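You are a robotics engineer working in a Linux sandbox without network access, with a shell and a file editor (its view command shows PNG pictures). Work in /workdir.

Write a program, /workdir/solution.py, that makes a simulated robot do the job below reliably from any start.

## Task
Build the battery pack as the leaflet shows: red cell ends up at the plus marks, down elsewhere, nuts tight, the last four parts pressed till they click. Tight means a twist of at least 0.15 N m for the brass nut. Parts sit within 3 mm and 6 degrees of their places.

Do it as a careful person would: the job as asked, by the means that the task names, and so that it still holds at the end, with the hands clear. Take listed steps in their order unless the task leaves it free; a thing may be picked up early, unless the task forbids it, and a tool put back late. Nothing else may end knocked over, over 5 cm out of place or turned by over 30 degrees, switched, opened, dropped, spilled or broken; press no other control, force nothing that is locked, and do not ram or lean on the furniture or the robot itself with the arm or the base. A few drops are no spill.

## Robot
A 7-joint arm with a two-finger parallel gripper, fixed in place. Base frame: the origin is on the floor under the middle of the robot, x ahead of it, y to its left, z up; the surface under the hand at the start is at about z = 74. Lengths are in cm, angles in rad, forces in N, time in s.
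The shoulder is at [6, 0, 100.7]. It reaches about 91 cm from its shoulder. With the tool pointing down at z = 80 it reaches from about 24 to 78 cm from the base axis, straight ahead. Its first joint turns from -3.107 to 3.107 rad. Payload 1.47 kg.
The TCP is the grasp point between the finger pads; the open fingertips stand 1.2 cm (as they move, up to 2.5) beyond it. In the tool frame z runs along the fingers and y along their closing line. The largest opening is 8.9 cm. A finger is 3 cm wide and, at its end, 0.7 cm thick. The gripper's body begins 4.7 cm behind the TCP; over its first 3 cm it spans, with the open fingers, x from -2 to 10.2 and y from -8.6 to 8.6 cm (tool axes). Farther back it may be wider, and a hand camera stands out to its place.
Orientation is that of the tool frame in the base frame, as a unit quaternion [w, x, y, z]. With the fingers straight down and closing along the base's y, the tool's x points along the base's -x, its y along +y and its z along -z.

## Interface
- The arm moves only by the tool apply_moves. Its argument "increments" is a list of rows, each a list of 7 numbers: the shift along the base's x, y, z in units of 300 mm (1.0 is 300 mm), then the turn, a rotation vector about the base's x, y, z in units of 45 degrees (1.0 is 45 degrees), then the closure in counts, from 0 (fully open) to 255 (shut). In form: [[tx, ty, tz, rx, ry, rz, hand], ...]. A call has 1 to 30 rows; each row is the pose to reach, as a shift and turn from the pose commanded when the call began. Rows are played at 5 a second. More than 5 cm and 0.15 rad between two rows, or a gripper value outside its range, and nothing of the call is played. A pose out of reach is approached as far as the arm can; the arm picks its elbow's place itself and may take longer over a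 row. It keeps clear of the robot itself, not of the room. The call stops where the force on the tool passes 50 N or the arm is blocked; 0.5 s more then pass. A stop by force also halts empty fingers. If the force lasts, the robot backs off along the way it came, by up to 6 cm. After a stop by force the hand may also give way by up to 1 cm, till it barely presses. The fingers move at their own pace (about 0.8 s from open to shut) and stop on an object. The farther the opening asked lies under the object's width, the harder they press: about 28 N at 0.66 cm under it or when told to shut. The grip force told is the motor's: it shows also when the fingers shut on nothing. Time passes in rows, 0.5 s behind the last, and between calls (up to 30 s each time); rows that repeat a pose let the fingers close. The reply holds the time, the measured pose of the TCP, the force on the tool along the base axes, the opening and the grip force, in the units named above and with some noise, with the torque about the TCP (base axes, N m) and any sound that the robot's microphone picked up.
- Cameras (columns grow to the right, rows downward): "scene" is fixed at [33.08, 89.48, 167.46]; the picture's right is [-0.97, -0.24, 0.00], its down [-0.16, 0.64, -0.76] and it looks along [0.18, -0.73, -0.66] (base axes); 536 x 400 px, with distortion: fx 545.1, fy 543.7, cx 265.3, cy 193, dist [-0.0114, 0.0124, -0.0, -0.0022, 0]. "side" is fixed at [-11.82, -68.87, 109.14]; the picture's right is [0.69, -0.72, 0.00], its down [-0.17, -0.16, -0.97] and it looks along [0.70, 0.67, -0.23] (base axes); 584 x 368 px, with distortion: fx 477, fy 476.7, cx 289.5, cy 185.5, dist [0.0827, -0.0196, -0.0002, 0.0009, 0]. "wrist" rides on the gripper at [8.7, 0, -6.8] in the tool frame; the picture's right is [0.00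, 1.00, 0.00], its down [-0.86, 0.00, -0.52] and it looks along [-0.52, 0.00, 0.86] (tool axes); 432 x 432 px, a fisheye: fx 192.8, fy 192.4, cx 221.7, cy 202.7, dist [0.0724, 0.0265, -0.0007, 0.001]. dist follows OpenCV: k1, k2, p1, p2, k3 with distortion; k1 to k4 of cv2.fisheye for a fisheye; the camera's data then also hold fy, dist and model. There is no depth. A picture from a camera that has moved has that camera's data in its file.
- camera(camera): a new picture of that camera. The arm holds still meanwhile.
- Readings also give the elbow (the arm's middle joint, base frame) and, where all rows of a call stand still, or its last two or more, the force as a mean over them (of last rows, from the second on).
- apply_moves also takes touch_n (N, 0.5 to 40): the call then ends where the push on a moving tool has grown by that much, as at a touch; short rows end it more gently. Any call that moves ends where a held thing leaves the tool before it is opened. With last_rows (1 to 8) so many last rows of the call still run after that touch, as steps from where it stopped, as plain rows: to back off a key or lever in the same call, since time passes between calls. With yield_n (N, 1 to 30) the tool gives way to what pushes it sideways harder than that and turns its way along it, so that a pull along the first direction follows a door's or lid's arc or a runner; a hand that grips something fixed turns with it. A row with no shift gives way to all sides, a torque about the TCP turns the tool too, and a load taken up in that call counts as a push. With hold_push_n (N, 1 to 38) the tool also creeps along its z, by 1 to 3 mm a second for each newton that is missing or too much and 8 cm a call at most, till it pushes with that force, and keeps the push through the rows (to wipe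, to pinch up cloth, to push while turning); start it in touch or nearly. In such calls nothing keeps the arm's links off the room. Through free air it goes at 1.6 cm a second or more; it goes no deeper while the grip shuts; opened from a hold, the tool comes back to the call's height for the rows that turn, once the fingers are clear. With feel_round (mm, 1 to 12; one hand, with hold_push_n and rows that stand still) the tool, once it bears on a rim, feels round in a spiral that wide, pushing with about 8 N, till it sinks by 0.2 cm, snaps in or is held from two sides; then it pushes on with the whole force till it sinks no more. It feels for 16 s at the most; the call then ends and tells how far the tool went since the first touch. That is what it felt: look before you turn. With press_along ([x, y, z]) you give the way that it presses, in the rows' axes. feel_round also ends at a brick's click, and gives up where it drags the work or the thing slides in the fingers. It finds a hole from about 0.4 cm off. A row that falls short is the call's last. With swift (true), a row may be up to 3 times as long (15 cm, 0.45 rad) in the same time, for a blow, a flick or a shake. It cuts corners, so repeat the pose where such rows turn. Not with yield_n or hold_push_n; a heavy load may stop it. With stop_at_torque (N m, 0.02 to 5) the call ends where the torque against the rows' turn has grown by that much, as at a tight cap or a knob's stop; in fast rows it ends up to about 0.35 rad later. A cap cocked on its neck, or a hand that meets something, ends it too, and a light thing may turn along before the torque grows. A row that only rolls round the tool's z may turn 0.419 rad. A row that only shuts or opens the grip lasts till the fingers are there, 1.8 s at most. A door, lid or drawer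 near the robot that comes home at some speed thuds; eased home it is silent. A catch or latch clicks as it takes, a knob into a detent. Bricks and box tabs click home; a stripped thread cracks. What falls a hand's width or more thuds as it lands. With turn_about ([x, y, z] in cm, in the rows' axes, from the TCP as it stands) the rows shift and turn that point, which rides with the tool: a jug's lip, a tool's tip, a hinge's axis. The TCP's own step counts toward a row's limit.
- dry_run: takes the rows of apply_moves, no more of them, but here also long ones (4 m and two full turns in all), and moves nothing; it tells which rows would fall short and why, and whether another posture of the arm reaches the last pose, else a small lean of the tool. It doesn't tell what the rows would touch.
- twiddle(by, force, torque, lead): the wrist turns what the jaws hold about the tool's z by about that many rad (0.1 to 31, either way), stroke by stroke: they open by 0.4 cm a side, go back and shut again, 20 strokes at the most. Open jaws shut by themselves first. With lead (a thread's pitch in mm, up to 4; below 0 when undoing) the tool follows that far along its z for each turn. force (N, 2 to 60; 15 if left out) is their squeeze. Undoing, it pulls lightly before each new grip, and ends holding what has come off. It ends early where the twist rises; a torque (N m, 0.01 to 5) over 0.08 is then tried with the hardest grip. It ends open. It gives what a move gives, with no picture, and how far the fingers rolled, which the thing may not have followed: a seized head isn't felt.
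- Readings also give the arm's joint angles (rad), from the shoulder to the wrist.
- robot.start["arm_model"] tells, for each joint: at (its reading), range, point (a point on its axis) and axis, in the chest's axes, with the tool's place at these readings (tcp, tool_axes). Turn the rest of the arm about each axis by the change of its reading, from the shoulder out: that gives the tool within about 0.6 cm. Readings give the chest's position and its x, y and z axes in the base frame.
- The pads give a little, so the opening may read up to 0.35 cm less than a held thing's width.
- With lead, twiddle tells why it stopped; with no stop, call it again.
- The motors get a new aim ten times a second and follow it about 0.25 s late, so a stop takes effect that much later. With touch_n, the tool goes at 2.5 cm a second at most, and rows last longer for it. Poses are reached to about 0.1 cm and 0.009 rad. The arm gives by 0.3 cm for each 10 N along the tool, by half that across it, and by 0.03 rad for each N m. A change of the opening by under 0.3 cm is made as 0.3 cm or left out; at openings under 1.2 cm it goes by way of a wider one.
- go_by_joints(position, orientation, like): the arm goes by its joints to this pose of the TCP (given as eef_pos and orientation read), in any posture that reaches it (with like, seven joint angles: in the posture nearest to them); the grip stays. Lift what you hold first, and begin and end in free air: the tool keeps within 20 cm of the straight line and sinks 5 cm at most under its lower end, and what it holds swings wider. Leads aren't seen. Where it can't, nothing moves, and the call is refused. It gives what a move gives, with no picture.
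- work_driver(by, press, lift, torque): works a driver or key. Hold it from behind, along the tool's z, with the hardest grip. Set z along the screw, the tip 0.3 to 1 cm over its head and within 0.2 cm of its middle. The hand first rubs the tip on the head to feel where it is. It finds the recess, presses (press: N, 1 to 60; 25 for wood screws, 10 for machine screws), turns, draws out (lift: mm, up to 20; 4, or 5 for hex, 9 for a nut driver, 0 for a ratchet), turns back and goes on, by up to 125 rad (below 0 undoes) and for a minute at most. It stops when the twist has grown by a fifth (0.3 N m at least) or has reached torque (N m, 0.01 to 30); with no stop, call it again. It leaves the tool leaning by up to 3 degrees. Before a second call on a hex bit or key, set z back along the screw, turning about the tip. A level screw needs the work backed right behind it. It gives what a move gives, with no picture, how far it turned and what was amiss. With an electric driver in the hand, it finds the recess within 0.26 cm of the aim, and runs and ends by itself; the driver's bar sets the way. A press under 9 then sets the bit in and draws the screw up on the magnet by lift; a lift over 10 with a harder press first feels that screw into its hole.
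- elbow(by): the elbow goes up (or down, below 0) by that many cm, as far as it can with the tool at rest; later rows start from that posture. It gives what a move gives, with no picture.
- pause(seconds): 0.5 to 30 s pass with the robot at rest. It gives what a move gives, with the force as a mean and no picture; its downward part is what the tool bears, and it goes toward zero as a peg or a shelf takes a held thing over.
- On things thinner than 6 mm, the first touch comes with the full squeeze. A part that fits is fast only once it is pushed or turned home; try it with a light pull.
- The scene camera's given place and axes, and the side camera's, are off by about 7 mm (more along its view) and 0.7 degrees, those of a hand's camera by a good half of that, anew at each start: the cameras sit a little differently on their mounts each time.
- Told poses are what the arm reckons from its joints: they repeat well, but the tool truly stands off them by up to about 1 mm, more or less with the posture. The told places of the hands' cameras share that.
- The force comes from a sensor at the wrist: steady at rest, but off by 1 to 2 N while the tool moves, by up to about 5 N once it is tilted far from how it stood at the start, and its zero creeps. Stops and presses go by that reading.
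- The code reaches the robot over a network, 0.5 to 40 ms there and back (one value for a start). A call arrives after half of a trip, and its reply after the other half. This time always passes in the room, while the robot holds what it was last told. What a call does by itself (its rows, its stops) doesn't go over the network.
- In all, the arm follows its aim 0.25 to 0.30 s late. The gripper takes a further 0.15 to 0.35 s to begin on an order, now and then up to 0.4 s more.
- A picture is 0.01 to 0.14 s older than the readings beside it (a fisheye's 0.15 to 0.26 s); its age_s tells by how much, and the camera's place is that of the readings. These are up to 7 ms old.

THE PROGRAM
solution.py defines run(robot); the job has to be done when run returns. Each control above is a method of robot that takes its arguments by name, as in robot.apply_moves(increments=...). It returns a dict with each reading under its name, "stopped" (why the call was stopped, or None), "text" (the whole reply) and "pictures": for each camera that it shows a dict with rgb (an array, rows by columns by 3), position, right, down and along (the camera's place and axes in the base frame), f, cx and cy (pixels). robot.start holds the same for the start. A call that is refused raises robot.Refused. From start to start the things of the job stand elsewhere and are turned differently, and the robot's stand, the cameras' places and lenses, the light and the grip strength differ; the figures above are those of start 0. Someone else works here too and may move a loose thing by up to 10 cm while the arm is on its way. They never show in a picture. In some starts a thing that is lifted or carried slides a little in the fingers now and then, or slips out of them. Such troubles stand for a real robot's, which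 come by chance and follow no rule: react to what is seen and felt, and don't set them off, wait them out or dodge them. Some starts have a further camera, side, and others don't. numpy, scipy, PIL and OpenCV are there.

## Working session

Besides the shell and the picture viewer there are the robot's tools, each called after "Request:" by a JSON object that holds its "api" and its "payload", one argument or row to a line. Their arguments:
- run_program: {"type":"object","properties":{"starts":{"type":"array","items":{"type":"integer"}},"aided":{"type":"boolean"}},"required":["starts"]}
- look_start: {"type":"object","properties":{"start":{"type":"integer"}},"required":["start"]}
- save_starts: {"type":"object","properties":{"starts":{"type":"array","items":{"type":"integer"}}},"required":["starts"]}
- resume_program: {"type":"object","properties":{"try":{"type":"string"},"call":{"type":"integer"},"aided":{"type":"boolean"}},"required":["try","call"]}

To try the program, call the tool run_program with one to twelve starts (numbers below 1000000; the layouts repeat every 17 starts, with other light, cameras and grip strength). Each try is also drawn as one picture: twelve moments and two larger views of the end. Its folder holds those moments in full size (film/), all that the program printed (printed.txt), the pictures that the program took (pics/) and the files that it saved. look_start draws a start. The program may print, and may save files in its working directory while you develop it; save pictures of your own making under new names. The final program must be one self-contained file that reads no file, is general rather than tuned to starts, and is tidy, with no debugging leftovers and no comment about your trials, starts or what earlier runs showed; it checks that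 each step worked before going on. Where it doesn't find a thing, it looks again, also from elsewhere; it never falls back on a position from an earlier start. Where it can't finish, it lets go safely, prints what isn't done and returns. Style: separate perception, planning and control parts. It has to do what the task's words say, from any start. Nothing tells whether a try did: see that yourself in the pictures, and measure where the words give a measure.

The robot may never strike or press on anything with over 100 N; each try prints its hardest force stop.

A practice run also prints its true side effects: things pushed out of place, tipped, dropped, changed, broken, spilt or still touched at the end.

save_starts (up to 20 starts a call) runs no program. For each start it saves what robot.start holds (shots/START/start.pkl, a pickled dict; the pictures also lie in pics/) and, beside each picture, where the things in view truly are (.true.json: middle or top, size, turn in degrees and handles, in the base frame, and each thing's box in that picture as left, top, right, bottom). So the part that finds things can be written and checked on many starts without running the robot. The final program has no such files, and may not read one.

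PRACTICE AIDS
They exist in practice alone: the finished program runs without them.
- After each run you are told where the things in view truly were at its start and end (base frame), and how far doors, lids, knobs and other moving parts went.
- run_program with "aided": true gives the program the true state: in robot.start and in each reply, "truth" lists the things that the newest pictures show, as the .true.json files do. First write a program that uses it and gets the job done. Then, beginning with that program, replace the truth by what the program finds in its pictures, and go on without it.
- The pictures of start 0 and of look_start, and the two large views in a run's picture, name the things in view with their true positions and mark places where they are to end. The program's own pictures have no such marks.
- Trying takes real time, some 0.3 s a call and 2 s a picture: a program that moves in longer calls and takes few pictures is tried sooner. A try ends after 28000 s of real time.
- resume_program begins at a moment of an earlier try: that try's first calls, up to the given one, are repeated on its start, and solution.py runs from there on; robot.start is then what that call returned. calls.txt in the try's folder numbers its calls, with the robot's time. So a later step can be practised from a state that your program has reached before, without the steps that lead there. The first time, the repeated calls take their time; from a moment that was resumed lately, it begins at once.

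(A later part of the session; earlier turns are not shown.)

```bash
cd /workdir && cat src/30_find.py src/35_scene.py src/40_plan.py
```

```text
# ======================================================================================================
# Perception: finding things on the bench
# ======================================================================================================

NOMINAL_BENCH = 74.0


def balance_colours(view):
    """Set the camera's gains so that the bench, which fills most of the picture's middle, has its usual tint."""
    rows, columns = view.image.shape[:2]
    middle = view.image[rows // 5:rows * 3 // 5, columns // 4:columns * 3 // 4].reshape(-1, 3) + 1
    warmth = middle[:, 0] / middle[:, 2]
    bench = middle[np.abs(warmth / np.percentile(warmth, 60) - 1) < 0.1]
    view.mount.gain = BENCH_TINT / np.median(bench / bench[:, 1:2], axis=0)


class Raster:
    """A level grid of points over a rectangle in the xy plane of a frame."""

    def __init__(self, frame, x, y, step):
        self.frame, self.corner, self.step = frame, vec(x[0], y[0]), step
        columns, rows = np.meshgrid(np.arange(*x, step), np.arange(*y, step))
        self.points = apply(frame, np.stack([columns, rows, 0 * rows], -1))

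    def place(self, cell, yaw=0.0, height=0.0):
        """The pose at a (column, row) of the grid."""
        return self.frame @ pose((*(self.corner + self.step * vec(*cell)), height), rot(Z * yaw))

    def cells(self, points):
        """The (column, row) under each point."""
        return (apply(inv(self.frame), points)[..., :2] - self.corner) / self.step

    def heap(self, heights, points):
        """Raise a map of heights over the grid to the points."""
        column, row = np.clip(self.cells(points) + 0.5, 0, vec(*heights.shape[::-1]) - 1).astype(int).T
        np.maximum.at(heights, (row, column), points[:, 2] - self.frame[2, 3])

    def picture(self, view, height):
        """The view's colours at the grid's points, lifted by `height`, and where they are in the frame."""
        pixels = view.project(self.points + Z * height)
        return view.colours(pixels), view.in_frame(pixels)


def spot_holder(view, near=(0, 0), within=95):
    """The pose of the best dark rectangle in a wooden frame, or None if the view shows no such thing."""
    raster = Raster(pose((*near, NOMINAL_BENCH)), (-within, within), (-within, within), 0.4)
    rgb, valid = raster.picture(view, 2.7)
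    red, yellow, light = tints(rgb)
    wood = valid & (red > 0.12) & (red < 0.6) & (yellow > 0.2)
    if not wood.any():
        return None
    dark = valid & (red + yellow < 0.35) & (light < np.median(light[wood]) - 0.25)
    across, down = np.meshgrid(*[np.arange(-28, 29) * raster.step] * 2)
    best, found = 0.5, None
    for yaw in np.arange(0, np.pi, np.pi / 60):
        x = np.abs(across * np.cos(yaw) + down * np.sin(yaw))
        y = np.abs(down * np.cos(yaw) - across * np.sin(yaw))
        beyond = np.maximum(x - 8.3, y - 2.95)
        inner, ring = beyond < 0, (beyond > 0.3) & (beyond < 1.8)
        score = cv2.filter2D(np.float32(dark), -1, inner / inner.sum()) * \
            cv2.filter2D(np.float32(wood), -1, ring / ring.sum())
        _, peak, _, cell = cv2.minMaxLoc(score)
        if peak > best:
            best, found = peak, raster.place(cell, yaw)
    if found is not None and found[:2, 1] @ found[:2, 3] < 0:
        found = found @ turn(Z, np.pi)
    return found


def disc(radius):
    span = np.arange(-int(radius), int(radius) + 1)
    return np.uint8(np.hypot(*np.meshgrid(span, span)) <= radius)


def colour_votes(views, raster, colour, heights, known=()):
    """For each point of the raster, lifted by each of the heights, the share of the views that show the colour there.

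    What the `known` (shape, pose) pairs cover does not count.
    """
    points = raster.points + np.multiply.outer(heights, Z)[..., None, None, :]
    shown, seen = 0, 0
    for view in views:
        pixels, free = view.project(points), 1 - cv2.dilate(view.covered(known), disc(1))
        weight = look_up(view.clear * (0.4 + 0.6 * free), pixels) * (30 / norm(raster.points - view.eye, axis=-1)) ** 2
        shown, seen = shown + weight * look_up(free * (view.gaps[colour] == 0), pixels), seen + weight
    return np.float32(shown / (seen + 0.3))


def peaks(votes, spacing, least, count):
    """Up to `count` cells with the highest votes, `spacing` cells apart."""
    found = []
    for _ in range(count):
        _, peak, _, cell = cv2.minMaxLoc(votes)
        if peak < least:
            break
        found.append(cell)
        cv2.circle(votes, cell, int(spacing), 0, cv2.FILLED)
    return found


def nearest_views(views, point, count=6):
    showing = [view for view in views if look_up(view.clear, view.project(point))]
    return sorted(showing, key=lambda view: norm(view.eye - point))[:count]


def stands_tall(kind, rotation):
    """Whether this is a standing cell, whose foot a rack may hide."""
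    return kind.name == "cell" and abs(rotation[2, 2]) > 0.9


def lay_in_patches(views, kind, rest, wobble, spot):
    """A pose, resting near a spot, in which the part lies within patches of its colours in all views, or None."""
    random = np.random.default_rng(0)
    middle = middle_of(kind.body)
    points = random.permutation(kind.body - middle) @ rest.T
    foot = points[:, 2].min()
    shown = points[points[:, 2] > foot + (1.9 if stands_tall(kind, rest) else -1)][:50]
    spread = vec(*[0.25 * kind.shape.radius] * 2, 0.6, wobble, wobble, 0.4)
    first = np.r_[spot - Z * foot, 0, 0, 0]
    guesses = first + np.outer(np.arange(12) * np.pi / 6, np.eye(6)[5])
    for scale in np.geomspace(1, 0.07, 12):
        guesses = np.vstack([guesses, guesses.repeat(12, 0) + scale * spread * random.normal(size=(144, 6))])
        poses = pose(guesses[:, :3], rot(guesses[:, 3:] * (1, 1, 0)) @ about(Z, guesses[:, 5]))
        cloud = apply(poses, shown)
        misses = []
        for view in views:
            pixels = view.project(cloud)
            gap = np.min([look_up(view.gaps[colour], pixels) for colour in kind.colours], axis=0)
            gap = np.minimum(gap * norm(view.eye - spot) / view.focal[0], 1.0)
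            misses.append(np.where(look_up(view.clear, pixels), gap, 0.03).mean(1))
        misses = np.sort(misses, axis=0)[:max(2, len(views) - 1)].mean(0)
        height = apply(poses, points)[..., 2].min(1) - spot[2]
        oddness = np.maximum(-0.2 * height, 0.001 / wobble * height) + 0.01 * norm(guesses[:, 3:5], axis=1)
        order = np.argsort(misses + oddness)
        guesses = guesses[order[:12]]
    return poses[order[0]] @ pose(rotation=rest) @ pose(-middle) if misses[order[0]] < 0.3 else None


@dataclass(eq=False)
class Part:
    kind: Kind
    pose: np.ndarray
    score: float = 1.0
    evidence: int = 0       # how many points of its outline could be seen
    seated: bool = False
    failures: int = 0

    @property
    def middle(self):
        return apply(self.pose, self.kind.shape.middle)

    @property
    def points(self):
        return apply(self.pose, self.kind.shape.points)

    def distance(self, other):
        """The gap to another part; below 0 where they would overlap."""
        return min(a.kind.shape.distance(apply(inv(a.pose), np.vstack([b.points, b.points.mean(0)]))).min()
                   for a, b in ((self, other), (other, self)))


def colour_share(views, kind, T, others):
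    """The share of the part's visible surface that has the right colour, as a mean over its colours."""
    shares = []
    for colour, points in kind.paint.items():
        points = apply(T, points)
        right = np.concatenate([look_up(view.gaps[colour], view.project(points))[
            view.sees(points, [*others, (kind.shape, T)])] < 2.5 for view in views])
        shares.append((right.sum() + 1) / (len(right) + 2))
    return np.mean(shares)


def fit_part(views, kind, guess, bench, others=()):
    """The part whose outline fits the views best near the guessed pose, rated by outline and colour.

    If it fits nearly as well level on the bench, it is taken to be so.
    """
    middle = apply(guess, kind.shape.middle)
    views = nearest_views(views, middle) or views[-1:]
    if stands_tall(kind, guess):
        others = [*others, (RACK_HOLE, pose((*middle[:2], bench)))]
    wobble = max(kind.wobble, np.arccos(np.abs(guess[2, :3]).max().clip(0, 1)))
    fit = fit_shape(views, kind.shape, guess, [0.8] * 3 + [wobble] * 2 + [0.3], others=others)
    up = max(np.vstack([fit.pose[:3, :3].T, -fit.pose[:3, :3].T]), key=lambda axis: axis[2])
    middle = apply(fit.pose, kind.shape.middle)
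    level = pose(middle, rot(swing(up, Z))) @ pose(-middle) @ fit.pose
    level = moved(level, Z * (bench - apply(level, kind.shape.points)[:, 2].min()))
    if fit.score > 0.1 and norm(apply(level - fit.pose, kind.shape.points), axis=1).max() < 2.2 - 1.5 * fit.score:
        flat = fit_shape(views, kind.shape, level, [0.8, 0.8, 0.003, 0, 0, 0.3], (6, 4, 3, 3, 2), others)
        fit = flat if flat.score > fit.score - 0.06 else fit
    sunk = apply(fit.pose, kind.shape.points)[:, 2].min() < bench - 0.6
    trust = min(1, 0.2 + colour_share(views, kind, fit.pose, others)) / (1 + sunk)
    return Part(kind, fit.pose, fit.score * trust, fit.count)


def fit_either_way(views, kind, guess, bench, others):
    """Fit a part, and then settle which way round it is."""
    first = fit_part(views, kind, guess, bench, others)
    middle = middle_of(kind.body)
    ways = [first.pose @ pose(middle, rot(np.pi * axis)) @ pose(-middle) for axis in (0 * X, *kind.flips)]
    again = [fit_part(views, kind, T, bench, others) for T in ways if first.score > 0.08]
    return max([first, *again], key=lambda part: part.score)


def glance(view, part, others):
    """Where on its support a single view shows a part to be."""
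    return fit_shape([view], part.kind.shape, part.pose, [0.5, 0.5, 0, 0, 0, 0.1], others=others)


def fit_in_hand(view, kind, held):
    """The pose, in the tool's frame, of a part that may have slid and swivelled between the pads."""
    fit = fit_shape([view], kind.shape, view.tool @ held, [0.1, 0.02, 0.4, 0.01, 0.07, 0.01],
                    (14, 12, 10, 8, 6, 4, 3, 3, 2), axes=view.tool[:3, :3])
    now = inv(view.tool) @ fit.pose
    return now if fit.score > 0.35 and norm(apply(now - held, kind.body), axis=1).max() > 0.15 else held


def search(views, kind, raster, allowed, others):
    """Yield the parts of a kind that the views may show resting on the allowed cells of the raster."""
    size = min(kind.shape.radius, 1.3 if kind.name == "cell" else 6) / raster.step
    for rest in kind.rests:
        tall = np.ptp(kind.shape.points @ rest[2])
        votes = colour_votes(views, raster, kind.colours[0], 0.5 + tall * vec(0.4, 0.6)).min(0)
        votes = cv2.GaussianBlur(votes, (0, 0), size / 4) - 0.8 * cv2.GaussianBlur(votes, (0, 0), 1.2 * size)
        for cell in peaks(votes * allowed, 1.5 * size, 0.06, 2 * kind.count + 2):
            spot = raster.place(cell)[:3, 3]
            near = nearest_views(views, spot + Z * tall / 2)
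            if len(near) > 1 and all(shape is not kind.shape or norm(T[:2, 3] - spot[:2]) > 1 for shape, T in others):
                guess = lay_in_patches(near, kind, rest, kind.wobble, spot)
                if guess is not None:
                    yield fit_either_way(near, kind, guess, spot[2], others)


def search_strays(views, kind, raster, allowed, others):
    """Yield the parts of a kind that may lie anyhow, also on top of things, where the views show unexplained colour."""
    size = min(kind.shape.radius, 4) / raster.step
    heights = np.arange(0.5, 14, 1.0)
    votes = colour_votes(views, raster, kind.colours[0], heights, others if kind.name == "cell" else [
        (shape, T) for shape, T in others if shape.solids[0].look == kind.colours[0]])
    votes = np.array([cv2.GaussianBlur(layer ** 2, (0, 0), size / 4) for layer in votes])
    for cell in peaks(votes.max(0) * allowed, size, 0.12, 3):
        middle = raster.place(cell, height=heights[votes[:, cell[1], cell[0]].argmax()])[:3, 3]
        near = nearest_views(views, middle)
        for rest in kind.rests * (len(near) > 1):
            guess = lay_in_patches(near, kind, rest, 0.4, middle - Z * np.ptp(kind.body @ rest[2]) / 2)
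            if guess is not None:
                yield fit_either_way(near, kind, guess, raster.frame[2, 3], others)


def leaflet_heights(views, raster):
    """The heights of the leaflets over the raster: big white sheets behind the work that lean back."""
    white = sum(colour_votes(views, raster, colour, 0) for colour in ("white", "green")) > 0.5
    white = np.uint8(white & (apply(inv(raster.frame), raster.points)[..., 1] > 5))
    white = cv2.morphologyEx(white, cv2.MORPH_CLOSE, disc(1 / raster.step))
    white = cv2.morphologyEx(filled(white), cv2.MORPH_OPEN, np.ones([int(6 / raster.step) * 2 + 1] * 2))
    heights = np.zeros(white.shape, np.float32)
    for contour in cv2.findContours(white, cv2.RETR_EXTERNAL, cv2.CHAIN_APPROX_SIMPLE)[0]:
        sheet = cv2.dilate(cv2.drawContours(0 * white, [contour], 0, 1, cv2.FILLED), disc(1.2 / raster.step))
        corners = np.array([raster.place(c)[:3, 3] for c in cv2.approxPolyDP(contour, 1 / raster.step, True)[:, 0]])
        sides = np.roll(corners, -1, 0) - corners
        inward = np.cross(sides, Z) * np.sign(np.cross(sides, corners)[:, 2].sum())
        front = np.argmax((inward * unit(corners * (1, 1, 0))).sum(1))
        behind = (raster.points - corners[front]) @ unit(inward[front])
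        heights = np.maximum(heights, sheet * np.clip(1.75 * (behind + 0.8), 0, 27))
    return np.float32(heights)


def relief(views, raster, known):
    """The heights of low things that are not among the known (shape, pose) pairs.

    The pictures of an edge fall on each other only when they are laid into the plane at that edge's height.
    """
    levels = np.arange(0, 2.9, 0.4)
    slopes, weights = np.zeros((len(levels), 2, *raster.points.shape[:2])), 0.5
    for view in views:
        usable = view.clear & (cv2.dilate(view.covered(known), disc(4)) == 0)
        nearness = (30 / norm(raster.points - view.eye, axis=-1).clip(30)) ** 2
        pixels = [view.project(raster.points + Z * level) for level in levels]
        light = [np.log(view.colours(p)[..., 1].clip(0) + 12) for p in pixels]
        light = [cv2.GaussianBlur(a, (0, 0), 0.6) - cv2.GaussianBlur(a, (0, 0), 2.5) for a in light]
        slope = np.stack(np.gradient(light, axis=(1, 2)), 1)
        slope *= nearness / (norm(slope, axis=1, keepdims=True) + 0.03)
        slopes += slope * look_up(usable, np.array(pixels))[:, None]
        weights += nearness * look_up(view.clear, np.array(pixels))
    agreement = np.array([cv2.GaussianBlur(a ** 2, (0, 0), 1.0) for a in norm(slopes, axis=1) / weights])
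    best = agreement.max(0)
    edge = (best > 0.05) & (best > 0.55 * cv2.dilate(best, disc(0.8 / raster.step)))
    wide = np.array([cv2.GaussianBlur(a ** 2, (0, 0), 2.0) for a in agreement])
    return np.float32(edge * levels[wide.argmax(0)])


class Scene:
    """What is known of the bench: the holder, the loose and the seated parts, and what else is in the way."""

    CONVINCING = 0.42

    def __init__(self, holder):
        self.holder, self.bench = holder, holder[2, 3]
        self.raster = Raster(holder, (-58, 58), (-44, 46), 0.2)
        self.parts = []
        self.hints = []         # finds that were too doubtful to count
        self.leaflet, self.clutter, self.bumps, self.bare = np.zeros((4, *self.raster.points.shape[:2]), np.float32)

    def loose(self, kind=None):
        return [part for part in self.parts if not part.seated and kind in (None, part.kind)]

    def things(self, without=None):
        return [(HOLDER, self.holder)] + [(p.kind.shape, p.pose) for p in self.parts if p is not without]

    def goal(self, seat):
        bases = {part.kind.name: part.pose for part in self.parts if part.seated}
        base = self.holder if seat.base == "holder" else bases[seat.base]
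        return pose(base[:3, 3], about(Z, heading(base[:3, 0]))) @ seat.pose

    def heights(self, without=None):
        heights = self.leaflet.copy()
        for shape, T in self.things(without):
            self.raster.heap(heights, apply(T, shape.fine_points))
        return heights

    def covers(self, part):
        """The loose parts that lie over a part."""
        def lies_over(other):
            offsets = other.points[:, None] - part.points
            rises = offsets[norm(offsets[..., :2], axis=-1) < 0.4][:, 2]
            return len(rises) > 3 and rises.mean() > 0.3
        return [other for other in self.loose() if other is not part and lies_over(other)]

    def survey(self, views):
        """Take stock of the whole bench."""
        coarse = Raster(self.raster.frame, (-58, 58), (-44, 46), 0.3)
        cells = coarse.cells(self.raster.points)
        self.leaflet = look_up(leaflet_heights(views, coarse), cells)
        self.hints = []
        self.update(views, self.holder[:3, 3], 100, 42)
        self.clutter = look_up(relief(views, coarse, self.things()), cells)
        self.bare = look_up(colour_votes(views, coarse, "wood", 0), cells)

    def update(self, views, centre, near, far):
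        """Follow the loose parts `near` the centre, and search as `far` from it for the missing ones."""
        for part in self.loose():
            if norm(part.points[:, :2] - centre[:2], axis=1).min() < near:
                self.follow(views, part)
        for method in (search, search_strays):
            kinds = [kind for kind in KINDS.values() if self.lacks(kind)]
            for part in self.candidates(method, views, kinds, centre, far):
                if self.lacks(part.kind) and self.has_room(part):
                    (self.parts if part.score > self.CONVINCING else self.hints).append(part)

    def candidates(self, method, views, kinds, centre, far, without=None):
        """The finds of a search, the likeliest first."""
        raster = Raster(pose((*centre[:2], self.bench), self.holder[:3, :3]), (-far, far), (-far, far), 0.4)
        allowed = look_up(self.leaflet, self.raster.cells(raster.points)) < 1.5
        found = [part for kind in kinds for part in method(views, kind, raster, allowed, self.things(without))]
        return sorted((part for part in found if part.score > 0.2), key=lambda part: -part.score)

    def reconsider(self, views, part):
        """Try whether a part that was seen from afar lies in some quite other way, or is another part of its colour."""
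        known = fit_part(views, part.kind, part.pose, self.bench, self.things(part))
        kinds = [kind for kind in KINDS.values() if kind is part.kind or
                 known.score < 0.7 and kind.colours == part.kind.colours]
        fresh = self.candidates(search, views, kinds, part.middle, 2 * part.kind.shape.radius, part)
        best = max([known, *(p for p in fresh if p.distance(part) < 0)], key=lambda p: p.score)
        if best.kind is part.kind:
            part.pose = best.pose
        else:
            self.parts.remove(part)

    def follow(self, views, part):
        """Bring a part's pose up to date, or forget the part if it is not there."""
        if len(nearest_views(views, part.middle)) < 2:
            return
        now = fit_either_way(views, part.kind, part.pose, self.bench, self.things(part))
        if now.score > self.CONVINCING:
            part.pose, part.score = now.pose, now.score
        elif now.evidence > 25:
            self.parts.remove(part)

    def follow_holder(self, views):
        """The holder has a little play in its jig."""
        fit = fit_shape(views, HOLDER_TOP, self.holder, [0.1, 0.1, 0, 0, 0, 0.01], (3, 2, 2), self.things()[1:])
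        if fit.score > 0.5:
            self.holder = fit.pose

    def lacks(self, kind):
        return sum(part.kind is kind for part in self.parts) < kind.count

    def has_room(self, part):
        return all(part.distance(other) > (-0.05 if other.kind.colours == part.kind.colours else -0.3)
                   for other in self.parts)

    def part_in(self, seat):
        """The part that sits in a seat the right way round, pushed home or not, or None."""
        goal, kind = self.goal(seat), seat.kind
        for part in self.parts:
            shift = part.pose[:3, 3] - goal[:3, 3]
            if part.kind is kind and norm(shift[:2]) < 0.4 and -0.9 < shift[2] < seat.release + 0.4:
                if min(apart(part.pose @ twin, goal)[1] for twin in kind.twins) < 0.25:
                    return part
        return None


# ======================================================================================================
# Planning: where the arm can go
# ======================================================================================================


def downward(yaw):
    """The tool's orientation with the fingers straight down and the camera toward the heading `yaw`."""
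    return about(Z, yaw) @ about(X, np.pi)


def way_out(tool):
    """The steepest way up that slides the pads along what is between them."""
    return unit(Z - tool[2, 1] * tool[:3, 1])


def subdivide(poses, step, angle):
    """Poses along the straight lines through the given ones, without the first."""
    dense = []
    for a, b in zip(poses, poses[1:]):
        change, count = difference(b, a), max(1, int(np.ceil((apart(b, a) / (step, angle)).max())))
        dense += [moved(a, *np.split(change * i / count, 2)) for i in range(1, count + 1)]
    return dense


class Reach:
    """The arm's reach, and tool poses as stances: bearing, radius, height, side lean, outward lean, spin.

    The spin is that of the last joint, reversed. Ways are straight lines between stances, so they never
    cross the joint's end, where the camera would point at the robot.
    """

    def __init__(self, start):
        model = start["arm_model"]
        shoulder, elbow, wrist = np.array(model["point"])[[1, 3, 5]]
        self.shoulder = shoulder @ np.array(start["chest axes"]) + start["chest position"]
        self.length = norm(elbow - shoulder) + norm(wrist - elbow)
        offset = np.array(model["tool_axes"]) @ (wrist - model["tcp"])
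        self.wrist_back, self.wrist_aside = -offset[2], norm(offset[:2])

    def bearing(self, points):
        return heading(points - self.shoulder)

    def radius(self, points):
        return norm((points - self.shoulder)[..., :2], axis=-1)

    def stance(self, T):
        position = T[..., :3, 3]
        local = about(Z, -self.bearing(position)) @ T[..., :3, :3]
        lean = swing(-Z, local[..., 2])
        spin = heading((rot(-lean) @ local)[..., 0])
        return np.stack([self.bearing(position), self.radius(position), position[..., 2],
                         lean[..., 0], -lean[..., 1], spin], -1)

    def tool(self, bearing, radius, height, side=0.0, lean=0.0, spin=0.0):
        foot = pose(self.shoulder * (1, 1, 0), about(Z, bearing))
        return foot @ pose((radius, 0, height), rot((side, -lean, 0)) @ downward(spin))

    def flange(self, T):
        """The point of the tool's axis that lies level with the wrist."""
        return T[..., :3, 3] - self.wrist_back * T[..., :3, 2]

    def wrist_points(self, T):
        """Points under the wrist, which stands off the tool's axis on the robot's side."""
        flange, axis = self.flange(T), T[..., :3, 2]
        inward = unit((self.shoulder - flange) * (1, 1, 0))
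        wrist = flange + self.wrist_aside * unit(np.cross(np.cross(axis, inward), axis))
        ring = np.vstack([about(Z, np.arange(8) * np.pi / 4) @ vec(r, 0, z) for r, z in ((2.2, -5.5), (5, -3.5))])
        return np.concatenate([point[..., None, :] + ring for point in (flange, wrist)], -2)

    def spare(self, T):
        """By how much the arm could stretch farther."""
        out = self.flange(T) - self.shoulder
        along, across = (out * T[..., :3, 2]).sum(-1), norm(np.cross(out, T[..., :3, 2]), axis=-1)
        return self.length - np.hypot(along, across - self.wrist_aside)

    def effort(self, T):
        """How awkward poses are for the arm; infinite for those that it should not try."""
        _, radius, _, side, lean, spin = np.moveaxis(self.stance(T), -1, 0)
        tilt, wound, spare = np.hypot(side, lean), np.abs(spin) + np.abs(side), self.spare(T)
        cost = 1.5 * tilt ** 2 + side ** 2 + 0.015 * wound ** 3 + 0.2 * np.maximum(3 - spare, 0)
        return np.where((tilt < 1.06) & (wound < 2.6) & (spare > 0.7) & (spare < 44) & (radius > 22), cost, np.inf)

    def way(self, start, last_joint, goal):
        """Poses from the start, where the last joint has the given angle, to the goal."""
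        a, b = self.stance(start), self.stance(goal)
        a[5] = wrap(a[5] + last_joint) - last_joint
        count = int(np.ceil(max(abs(b[0] - a[0]) / 0.25, norm(b[3:] - a[3:]) / 0.5, 1)))
        return [self.tool(*stance) for stance in np.linspace(a, b, count + 1)]
```

```bash
cd /workdir && cat src/45_grasp.py src/50_arm.py
```

```text
class Terrain:
    """The heights of all that the hand has to keep clear of."""

    def __init__(self, scene, reach, without=None):
        self.raster, self.reach, self.bench = scene.raster, reach, scene.bench
        heights = scene.heights(without)
        self.close, self.near, self.wide = (cv2.dilate(heights, disc(r / self.raster.step)) for r in (0.3, 0.8, 1.5))
        self.clutter, self.bumps = (cv2.dilate(h, disc(2)) for h in (scene.clutter, scene.bumps))
        self.ceiling = max([self.bench + 10] + [part.points[:, 2].max() for part in scene.parts]) + 1.5

    def clearances(self, points, *maps):
        cells = self.raster.cells(points)
        return [points[..., 2] - self.bench - look_up(heights, cells) for heights in maps]

    def finger_cost(self, tools, fingers):
        close, near, clutter, bumps = self.clearances(apply(tools, fingers), self.close, self.near,
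                                                      self.clutter, self.bumps)
        cost = 0.6 * np.clip(0.2 - near.min(-1), 0, 0.7) + 2 * (bumps.min(-1) < 0) + \
            0.15 * np.sqrt((clutter[..., :TIP_POINTS] < 0).sum(-1))
        return np.where(close.min(-1) > 0.08, cost, np.inf)

    def body_clearance(self, tools):
        points = np.concatenate([apply(tools, HAND_BODY), self.reach.wrist_points(tools)], -2)
        return self.clearances(points, self.wide)[0].min(-1)

    def lifted(self, tool, load):
        """The pose raised till the hand, and the points that it carries, pass over everything."""
        points = apply(tool, load)
        need = max(self.ceiling - points[:, 2].min(), 1.5 - self.body_clearance(tool),
                   1.5 - self.clearances(points, self.wide)[0].min(), 0)
        return moved(tool, Z * need)


# ======================================================================================================
# Planning: grips
# ======================================================================================================

TIP_POINTS = 56


@functools.cache
def grips_for(pinch):
    """Tool poses, in the part's frame, that take it by a pinch, and how poor a hold each one gives."""
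    box, closing = pinch.box, np.eye(3)[pinch.axis]
    spans = [[0] if k == pinch.axis else (np.arange(36) + 0.5) / 36 - 0.5 for k in range(3)]
    face = np.stack(np.meshgrid(*spans), -1).reshape(-1, 3) * (box.high - box.low)
    grips, covers, costs = [], [], []
    for rotation in about(closing, np.arange(48) * np.pi / 24) @ np.c_[np.cross(Z, closing), closing, -Z]:
        across, _, along = (face @ rotation).T
        offset, depth = (a.reshape(-1, 1) for a in np.meshgrid(np.linspace(-1, 1, 17) * (across.max() + 0.8),
                                                               np.arange(0.25, 3.6, 0.11)))
        tip = along.min() + depth
        under = (np.abs(across - offset) < 1.5) & (along < tip) & (along > tip - 3)
        centre = under @ across / under.sum(1).clip(1)
        places = np.hstack([offset, 0 * offset, tip - finger_reach(pinch.width)])
        grips.append(pose((box.low + box.high) / 2, rotation) @ pose(places))
        covers.append(under.mean(1))
        costs.append(0.3 * np.abs(centre - offset[:, 0]) + 0.12 * np.abs(centre) + 0.03 * depth[:, 0])
    grips, covers, costs = map(np.concatenate, (grips, covers, costs))
    useful = covers > 0.2 * covers.max()
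    costs = pinch.cost + costs[useful] - 0.7 * np.log(covers[useful] / covers.max())
    return (grips[useful, None] @ TWO_WAYS).reshape(-1, 4, 4), costs.repeat(2)


@dataclass
class Plan:
    """How to take a part from where it is to a goal."""
    width: float
    pick: np.ndarray        # the tool's pose as it grips
    goal: np.ndarray        # the part's pose as it is let go
    cost: float
    seat: Seat = None       # the seat that the goal lies in, if any


class Planner:
    """Chooses ways, places to look from and grips."""

    def __init__(self, scene, reach):
        self.scene, self.reach = scene, reach

    def route(self, start, last_joint, goal, load):
        """Poses from the start up, over everything, to above the goal."""
        terrain = Terrain(self.scene, self.reach)
        way = self.reach.way(terrain.lifted(start, load), last_joint, terrain.lifted(goal, load))
        return [terrain.lifted(T, load) for T in [way[0], *subdivide(way, 3.9, 0.125)]]

    def outlooks(self, point, spins):
        """Poses from which the hand camera sees a point from all round."""
        height = max(Terrain(self.scene, self.reach).ceiling + 2.6, point[2] + 7)
        for lean in np.arange(0, 0.9, 0.08):
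            radius = max(27, self.reach.radius(point) - (height - point[2]) * np.tan(lean))
            tools = [self.reach.tool(self.reach.bearing(point), radius, height, 0, lean, spin) for spin in spins]
            if self.reach.spare(tools[0]) > 2:
                return tools
        return []

    def to_seat(self, part, seat):
        """A plan that takes the part straight to its seat, or None. The case sags unless it hangs straight."""
        goals = moved(self.scene.goal(seat), Z * seat.release) @ part.kind.twins
        plan = self.cheapest(part, goals, np.zeros(len(goals)), 0.3 if part.kind.name == "case" else 1.06)
        return plan and replace(plan, seat=seat)

    def to_bench(self, part, upright=UPRIGHT):
        """Yield plans that set the part on a free spot: upright, or else lying so that it is easy to stand up.

        The fuse cannot stand on its blades, nor a cell on its red end.
        """
        kind, home = part.kind, self.scene.holder[:3, :3]
        terrain, spots = Terrain(self.scene, self.reach, part), self.free_spots(part)
        can_stand = kind.name != "fuse" and upright[2, 2] > 0
        for rest in [rest for rest in kind.rests if spots and (can_stand or rest is not UPRIGHT)]:
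            tips = np.array([rest] if rest is UPRIGHT else [rest, rest.T])
            rotations = np.vstack(about(Z, np.arange(16) * np.pi / 8)[:, None] @ home @ tips)
            goals, costs = [], []
            for (spot, cost), rotation in itertools.product(spots, rotations):
                points = kind.shape.points @ (rotation @ upright).T
                cost += 0.15 * norm(rotvec_of(rotation @ home.T))
                if rest is not UPRIGHT:
                    top, side = rotation[:, 2], -1 if kind.name == "case" else 1
                    slanted = pose(spot + Z * np.ptp(points[:, 2]) + 0.7 * kind.shape.radius * top,
                                   downward(heading(side * top)) @ rot(-0.7 * side * Y))
                    cost += self.reach.effort(slanted) + 5 * (terrain.body_clearance(moved(slanted, 2 * Z)) < 0.5)
                goals.append(pose(spot - (*middle_of(points)[:2], points[:, 2].min()), rotation @ upright))
                costs.append(cost)
            goals, costs = np.array(goals), np.array(costs)
            for _ in range(1 if rest is UPRIGHT else 4):
                plan = self.cheapest(part, goals, costs, 1.0)
                if plan is None:
                    break
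                yield plan
                costs[(norm(goals[:, :3, 3] - plan.goal[:3, 3], axis=1) < 5) &
                      (goals[:, :3, 2] @ plan.goal[:3, 2] > 0.9)] = np.inf

    def next_step(self, part, seat, depth=2):
        """A plan that takes the part to its seat, or else the first of up to `depth` that lead to one; or None."""
        plan, now = self.to_seat(part, seat), part.pose
        for step in self.to_bench(part, seat.pose[:3, :3]) if depth and not plan else ():
            part.pose = step.goal
            leads_on = self.next_step(part, seat, depth - 1)
            part.pose = now
            if leads_on:
                return step
        return plan

    def free_spots(self, part):
        """A few points of the bench with room for the part around them, and how unhandy each is."""
        scene, raster = self.scene, self.scene.raster
        own = np.zeros_like(scene.clutter)
        raster.heap(own, apply(part.pose, part.kind.shape.fine_points) + Z)
        bench = (filled(scene.bare > 0.3) > 0) | (cv2.dilate(own, disc(1 / raster.step)) > 0)
        clutter = cv2.blur(np.float32(scene.clutter > 0), (15, 15)) > 0.25
        room = cv2.distanceTransform(np.uint8(bench & ~clutter & (scene.heights(part) == 0)), cv2.DIST_L2, 5)
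        room = room * raster.step - part.kind.shape.radius
        handy = np.clip(room, 0, 4) / 8 + 2 - 0.02 * np.abs(self.reach.radius(raster.points) - 50) - \
            0.005 * norm(raster.points - part.middle, axis=-1)
        return [(raster.place(cell)[:3, 3], 2.5 - handy[cell[::-1]])
                for cell in peaks(np.float32(handy * (room > 0)), 10 / raster.step, 0.1, 3)]

    def cheapest(self, part, goals, goal_costs, most_tilt):
        """The best plan that takes the part to one of the goals, where the tool leans by `most_tilt` at most."""
        terrain = Terrain(self.scene, self.reach, part)
        starts = part.pose @ part.kind.twins
        stations = [(starts, np.zeros(len(starts)), 1.06), (goals, goal_costs, most_tilt)]
        best = None
        for pinch in part.kind.pinches:
            fingers = finger_points(pinch.width)
            for grip, cost, tables in self.promising(pinch, stations, terrain, lambda: best.cost if best else np.inf):
                if part.kind.shape.distance(apply(grip, np.vstack([fingers, HAND_BODY]))).min() < 0.1:
                    continue
                choices = []
                for (poses, _, _), table in zip(stations, tables):
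                    tools = poses[np.isfinite(table)] @ grip
                    table[np.isfinite(table)] += np.where(terrain.body_clearance(tools) > 0.7,
                                                          terrain.finger_cost(tools, fingers), np.inf)
                    choices.append(poses[table.argmin()])
                    cost += table.min()
                if cost < (best.cost if best else np.inf):
                    best = Plan(pinch.width, choices[0] @ grip, choices[1] @ inv(choices[0]) @ part.pose, cost)
        return best

    def promising(self, pinch, stations, terrain, bound):
        """Yield the grips that may cost less than `bound()`, with their cost and the arm's effort at each pose."""
        grips, costs = grips_for(pinch)
        least = costs.copy()
        for poses, extra, most_tilt in stations:
            tilt = np.arccos(np.clip(-(grips[:, :3, 2] @ poses[:, 2, :3].T).min(1), -1, 1))
            least += np.where(tilt < most_tilt, 1.5 * tilt ** 2 + extra.min(), np.inf)
        for batch in np.array_split(np.argsort(least), len(least) // 200):
            batch = batch[least[batch] < bound()]
            if not len(batch):
                return
            tables, rough = [], costs[batch]
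            for poses, extra, _ in stations:
                tools = (poses @ grips[batch, None]).reshape(-1, 4, 4)
                aloft = pose(tools[:, :3, 3] * (1, 1, 0) + Z * (terrain.ceiling + 8), tools[:, :3, :3])
                effort = np.where(self.reach.spare(aloft) > 0.5, self.reach.effort(tools), np.inf)
                tables.append(effort.reshape(len(batch), -1) + extra)
                tips = terrain.finger_cost(tools, finger_points(pinch.width)[:TIP_POINTS])
                rough = rough + (tables[-1] + tips.reshape(len(batch), -1)).min(1)
            for i in np.argsort(rough):
                if rough[i] < bound():
                    yield grips[batch[i]], costs[batch[i]], [table[i] for table in tables]


# ======================================================================================================
# Control: the arm
# ======================================================================================================


class Trouble(Exception):
    """A step did not go as planned."""


class Missing(Exception):
    """A part is nowhere to be found."""


def closure_for(opening):
    return int(np.clip(round((9.0 - opening) / 0.0356), 0, 255)) if opening else 255


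class Arm:
    """Moves to absolute poses and keeps the newest readings."""

    def __init__(self, robot):
        self.robot = robot
        self.mount = Mount()
        self.closure = 0
        self.clicks = 0
        self.note(robot.start)

    def note(self, reading):
        w, x, y, z = reading["orientation"]
        self.tool = pose(reading["eef_pos"], Rotation.from_quat([x, y, z, w]).as_matrix())
        self.opening = reading["gripper_width"]
        self.force = vec(*reading["contact_force"])
        self.joints = vec(*reading["joint angles"])
        self.clicks += any(sound in str(reading.get("heard")) for sound in ("snap", "click"))
        return reading

    def call(self, control, **arguments):
        try:
            return self.note(getattr(self.robot, control)(**arguments))
        except self.robot.Refused as refusal:
            raise Trouble(f"{control} was refused: {refusal}") from refusal

    def play(self, changes, **options):
        """One call with rows of shift and turn; returns why it stopped, or None."""
        rows = [[*(c[:3] / 30).tolist(), *(c[3:] / (np.pi / 4)).tolist(), self.closure] for c in changes]
        return self.call("apply_moves", increments=rows, **options)["stopped"]

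    def follow(self, waypoints, step=3.0, **options):
        """Go through the waypoints in straight lines, `step` cm a row; returns whether a touch ended that."""
        poses = subdivide([self.tool, *waypoints], step, 0.13)
        while poses:
            rows = subdivide([self.tool, *poses[:25]], 4.5, 0.145)
            stopped = self.play([difference(T, self.tool) for T in rows], **options)
            if stopped and "as much as was asked" in stopped:
                return True
            if stopped or (apart(rows[-1], self.tool) > (0.7, 0.05)).any():
                raise Trouble(stopped or "the arm fell short of its aim")
            poses = poses[25:]
        return False

    def feel_to(self, T, step=0.1):
        """Go slowly toward a pose; returns whether something was touched on the way."""
        return self.follow([T], step, touch_n=4)

    def settle(self, T):
        """Take out the small error that is left after a move."""
        for _ in range(3):
            if (apart(T, self.tool) < (0.055, 0.006)).all():
                return
            self.follow([T])

    def set_opening(self, opening):
        if closure_for(opening) != self.closure:
            self.closure = closure_for(opening)
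            self.play([np.zeros(6)])

    def press(self, line, limit=42):
        """Push straight down from a touch till something clicks or the force reaches the limit, and ease off.

        Under load the arm gives sideways too, so each step steers the tool back onto the pose `line`.
        """
        clicks, rest, start = self.clicks, self.force, self.tool
        drift, total = np.zeros(6), np.zeros(6)
        for count in range(16):
            load = self.force - rest
            if self.clicks > clicks or norm(load) > limit - 1.5:
                break
            error = (difference(line, self.tool) + np.r_[0.02 * load, 0, 0, 0]) * (1, 1, 0, 1, 1, 1)
            step = error + drift - np.r_[Z * min(0.35, 0.05 * (limit - norm(load))), 0, 0, 0]
            drift, total = drift + 0.5 * error * (count > 0), total + step
            if self.play([step]):
                return
        self.play([(difference(self.tool, start) - total) * share for share in (0.25, 0.5, 0.75, 1)])

    def twiddle(self, angle, torque):
        reply = self.call("twiddle", by=float(np.clip(angle, 0.1, 31)), force=15 if torque < 0.08 else 40,
                          torque=torque, lead=10 * THREAD_PITCH)
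        self.closure = closure_for(self.opening)
        return reply

    def withdraw(self):
        """Take the hand up and clear of the work."""
        with contextlib.suppress(Trouble):
            self.follow([moved(self.tool, Z * 12)])
            self.set_opening(FULL_OPENING)

    def look(self):
        self.call("pause", seconds=0.5)
        view = View(self.robot.camera(camera="wrist")["pictures"]["wrist"], self.mount, opening=round(self.opening, 2))
        view.tool = view.told @ inv(CAMERA_IN_TOOL)
        return view
```

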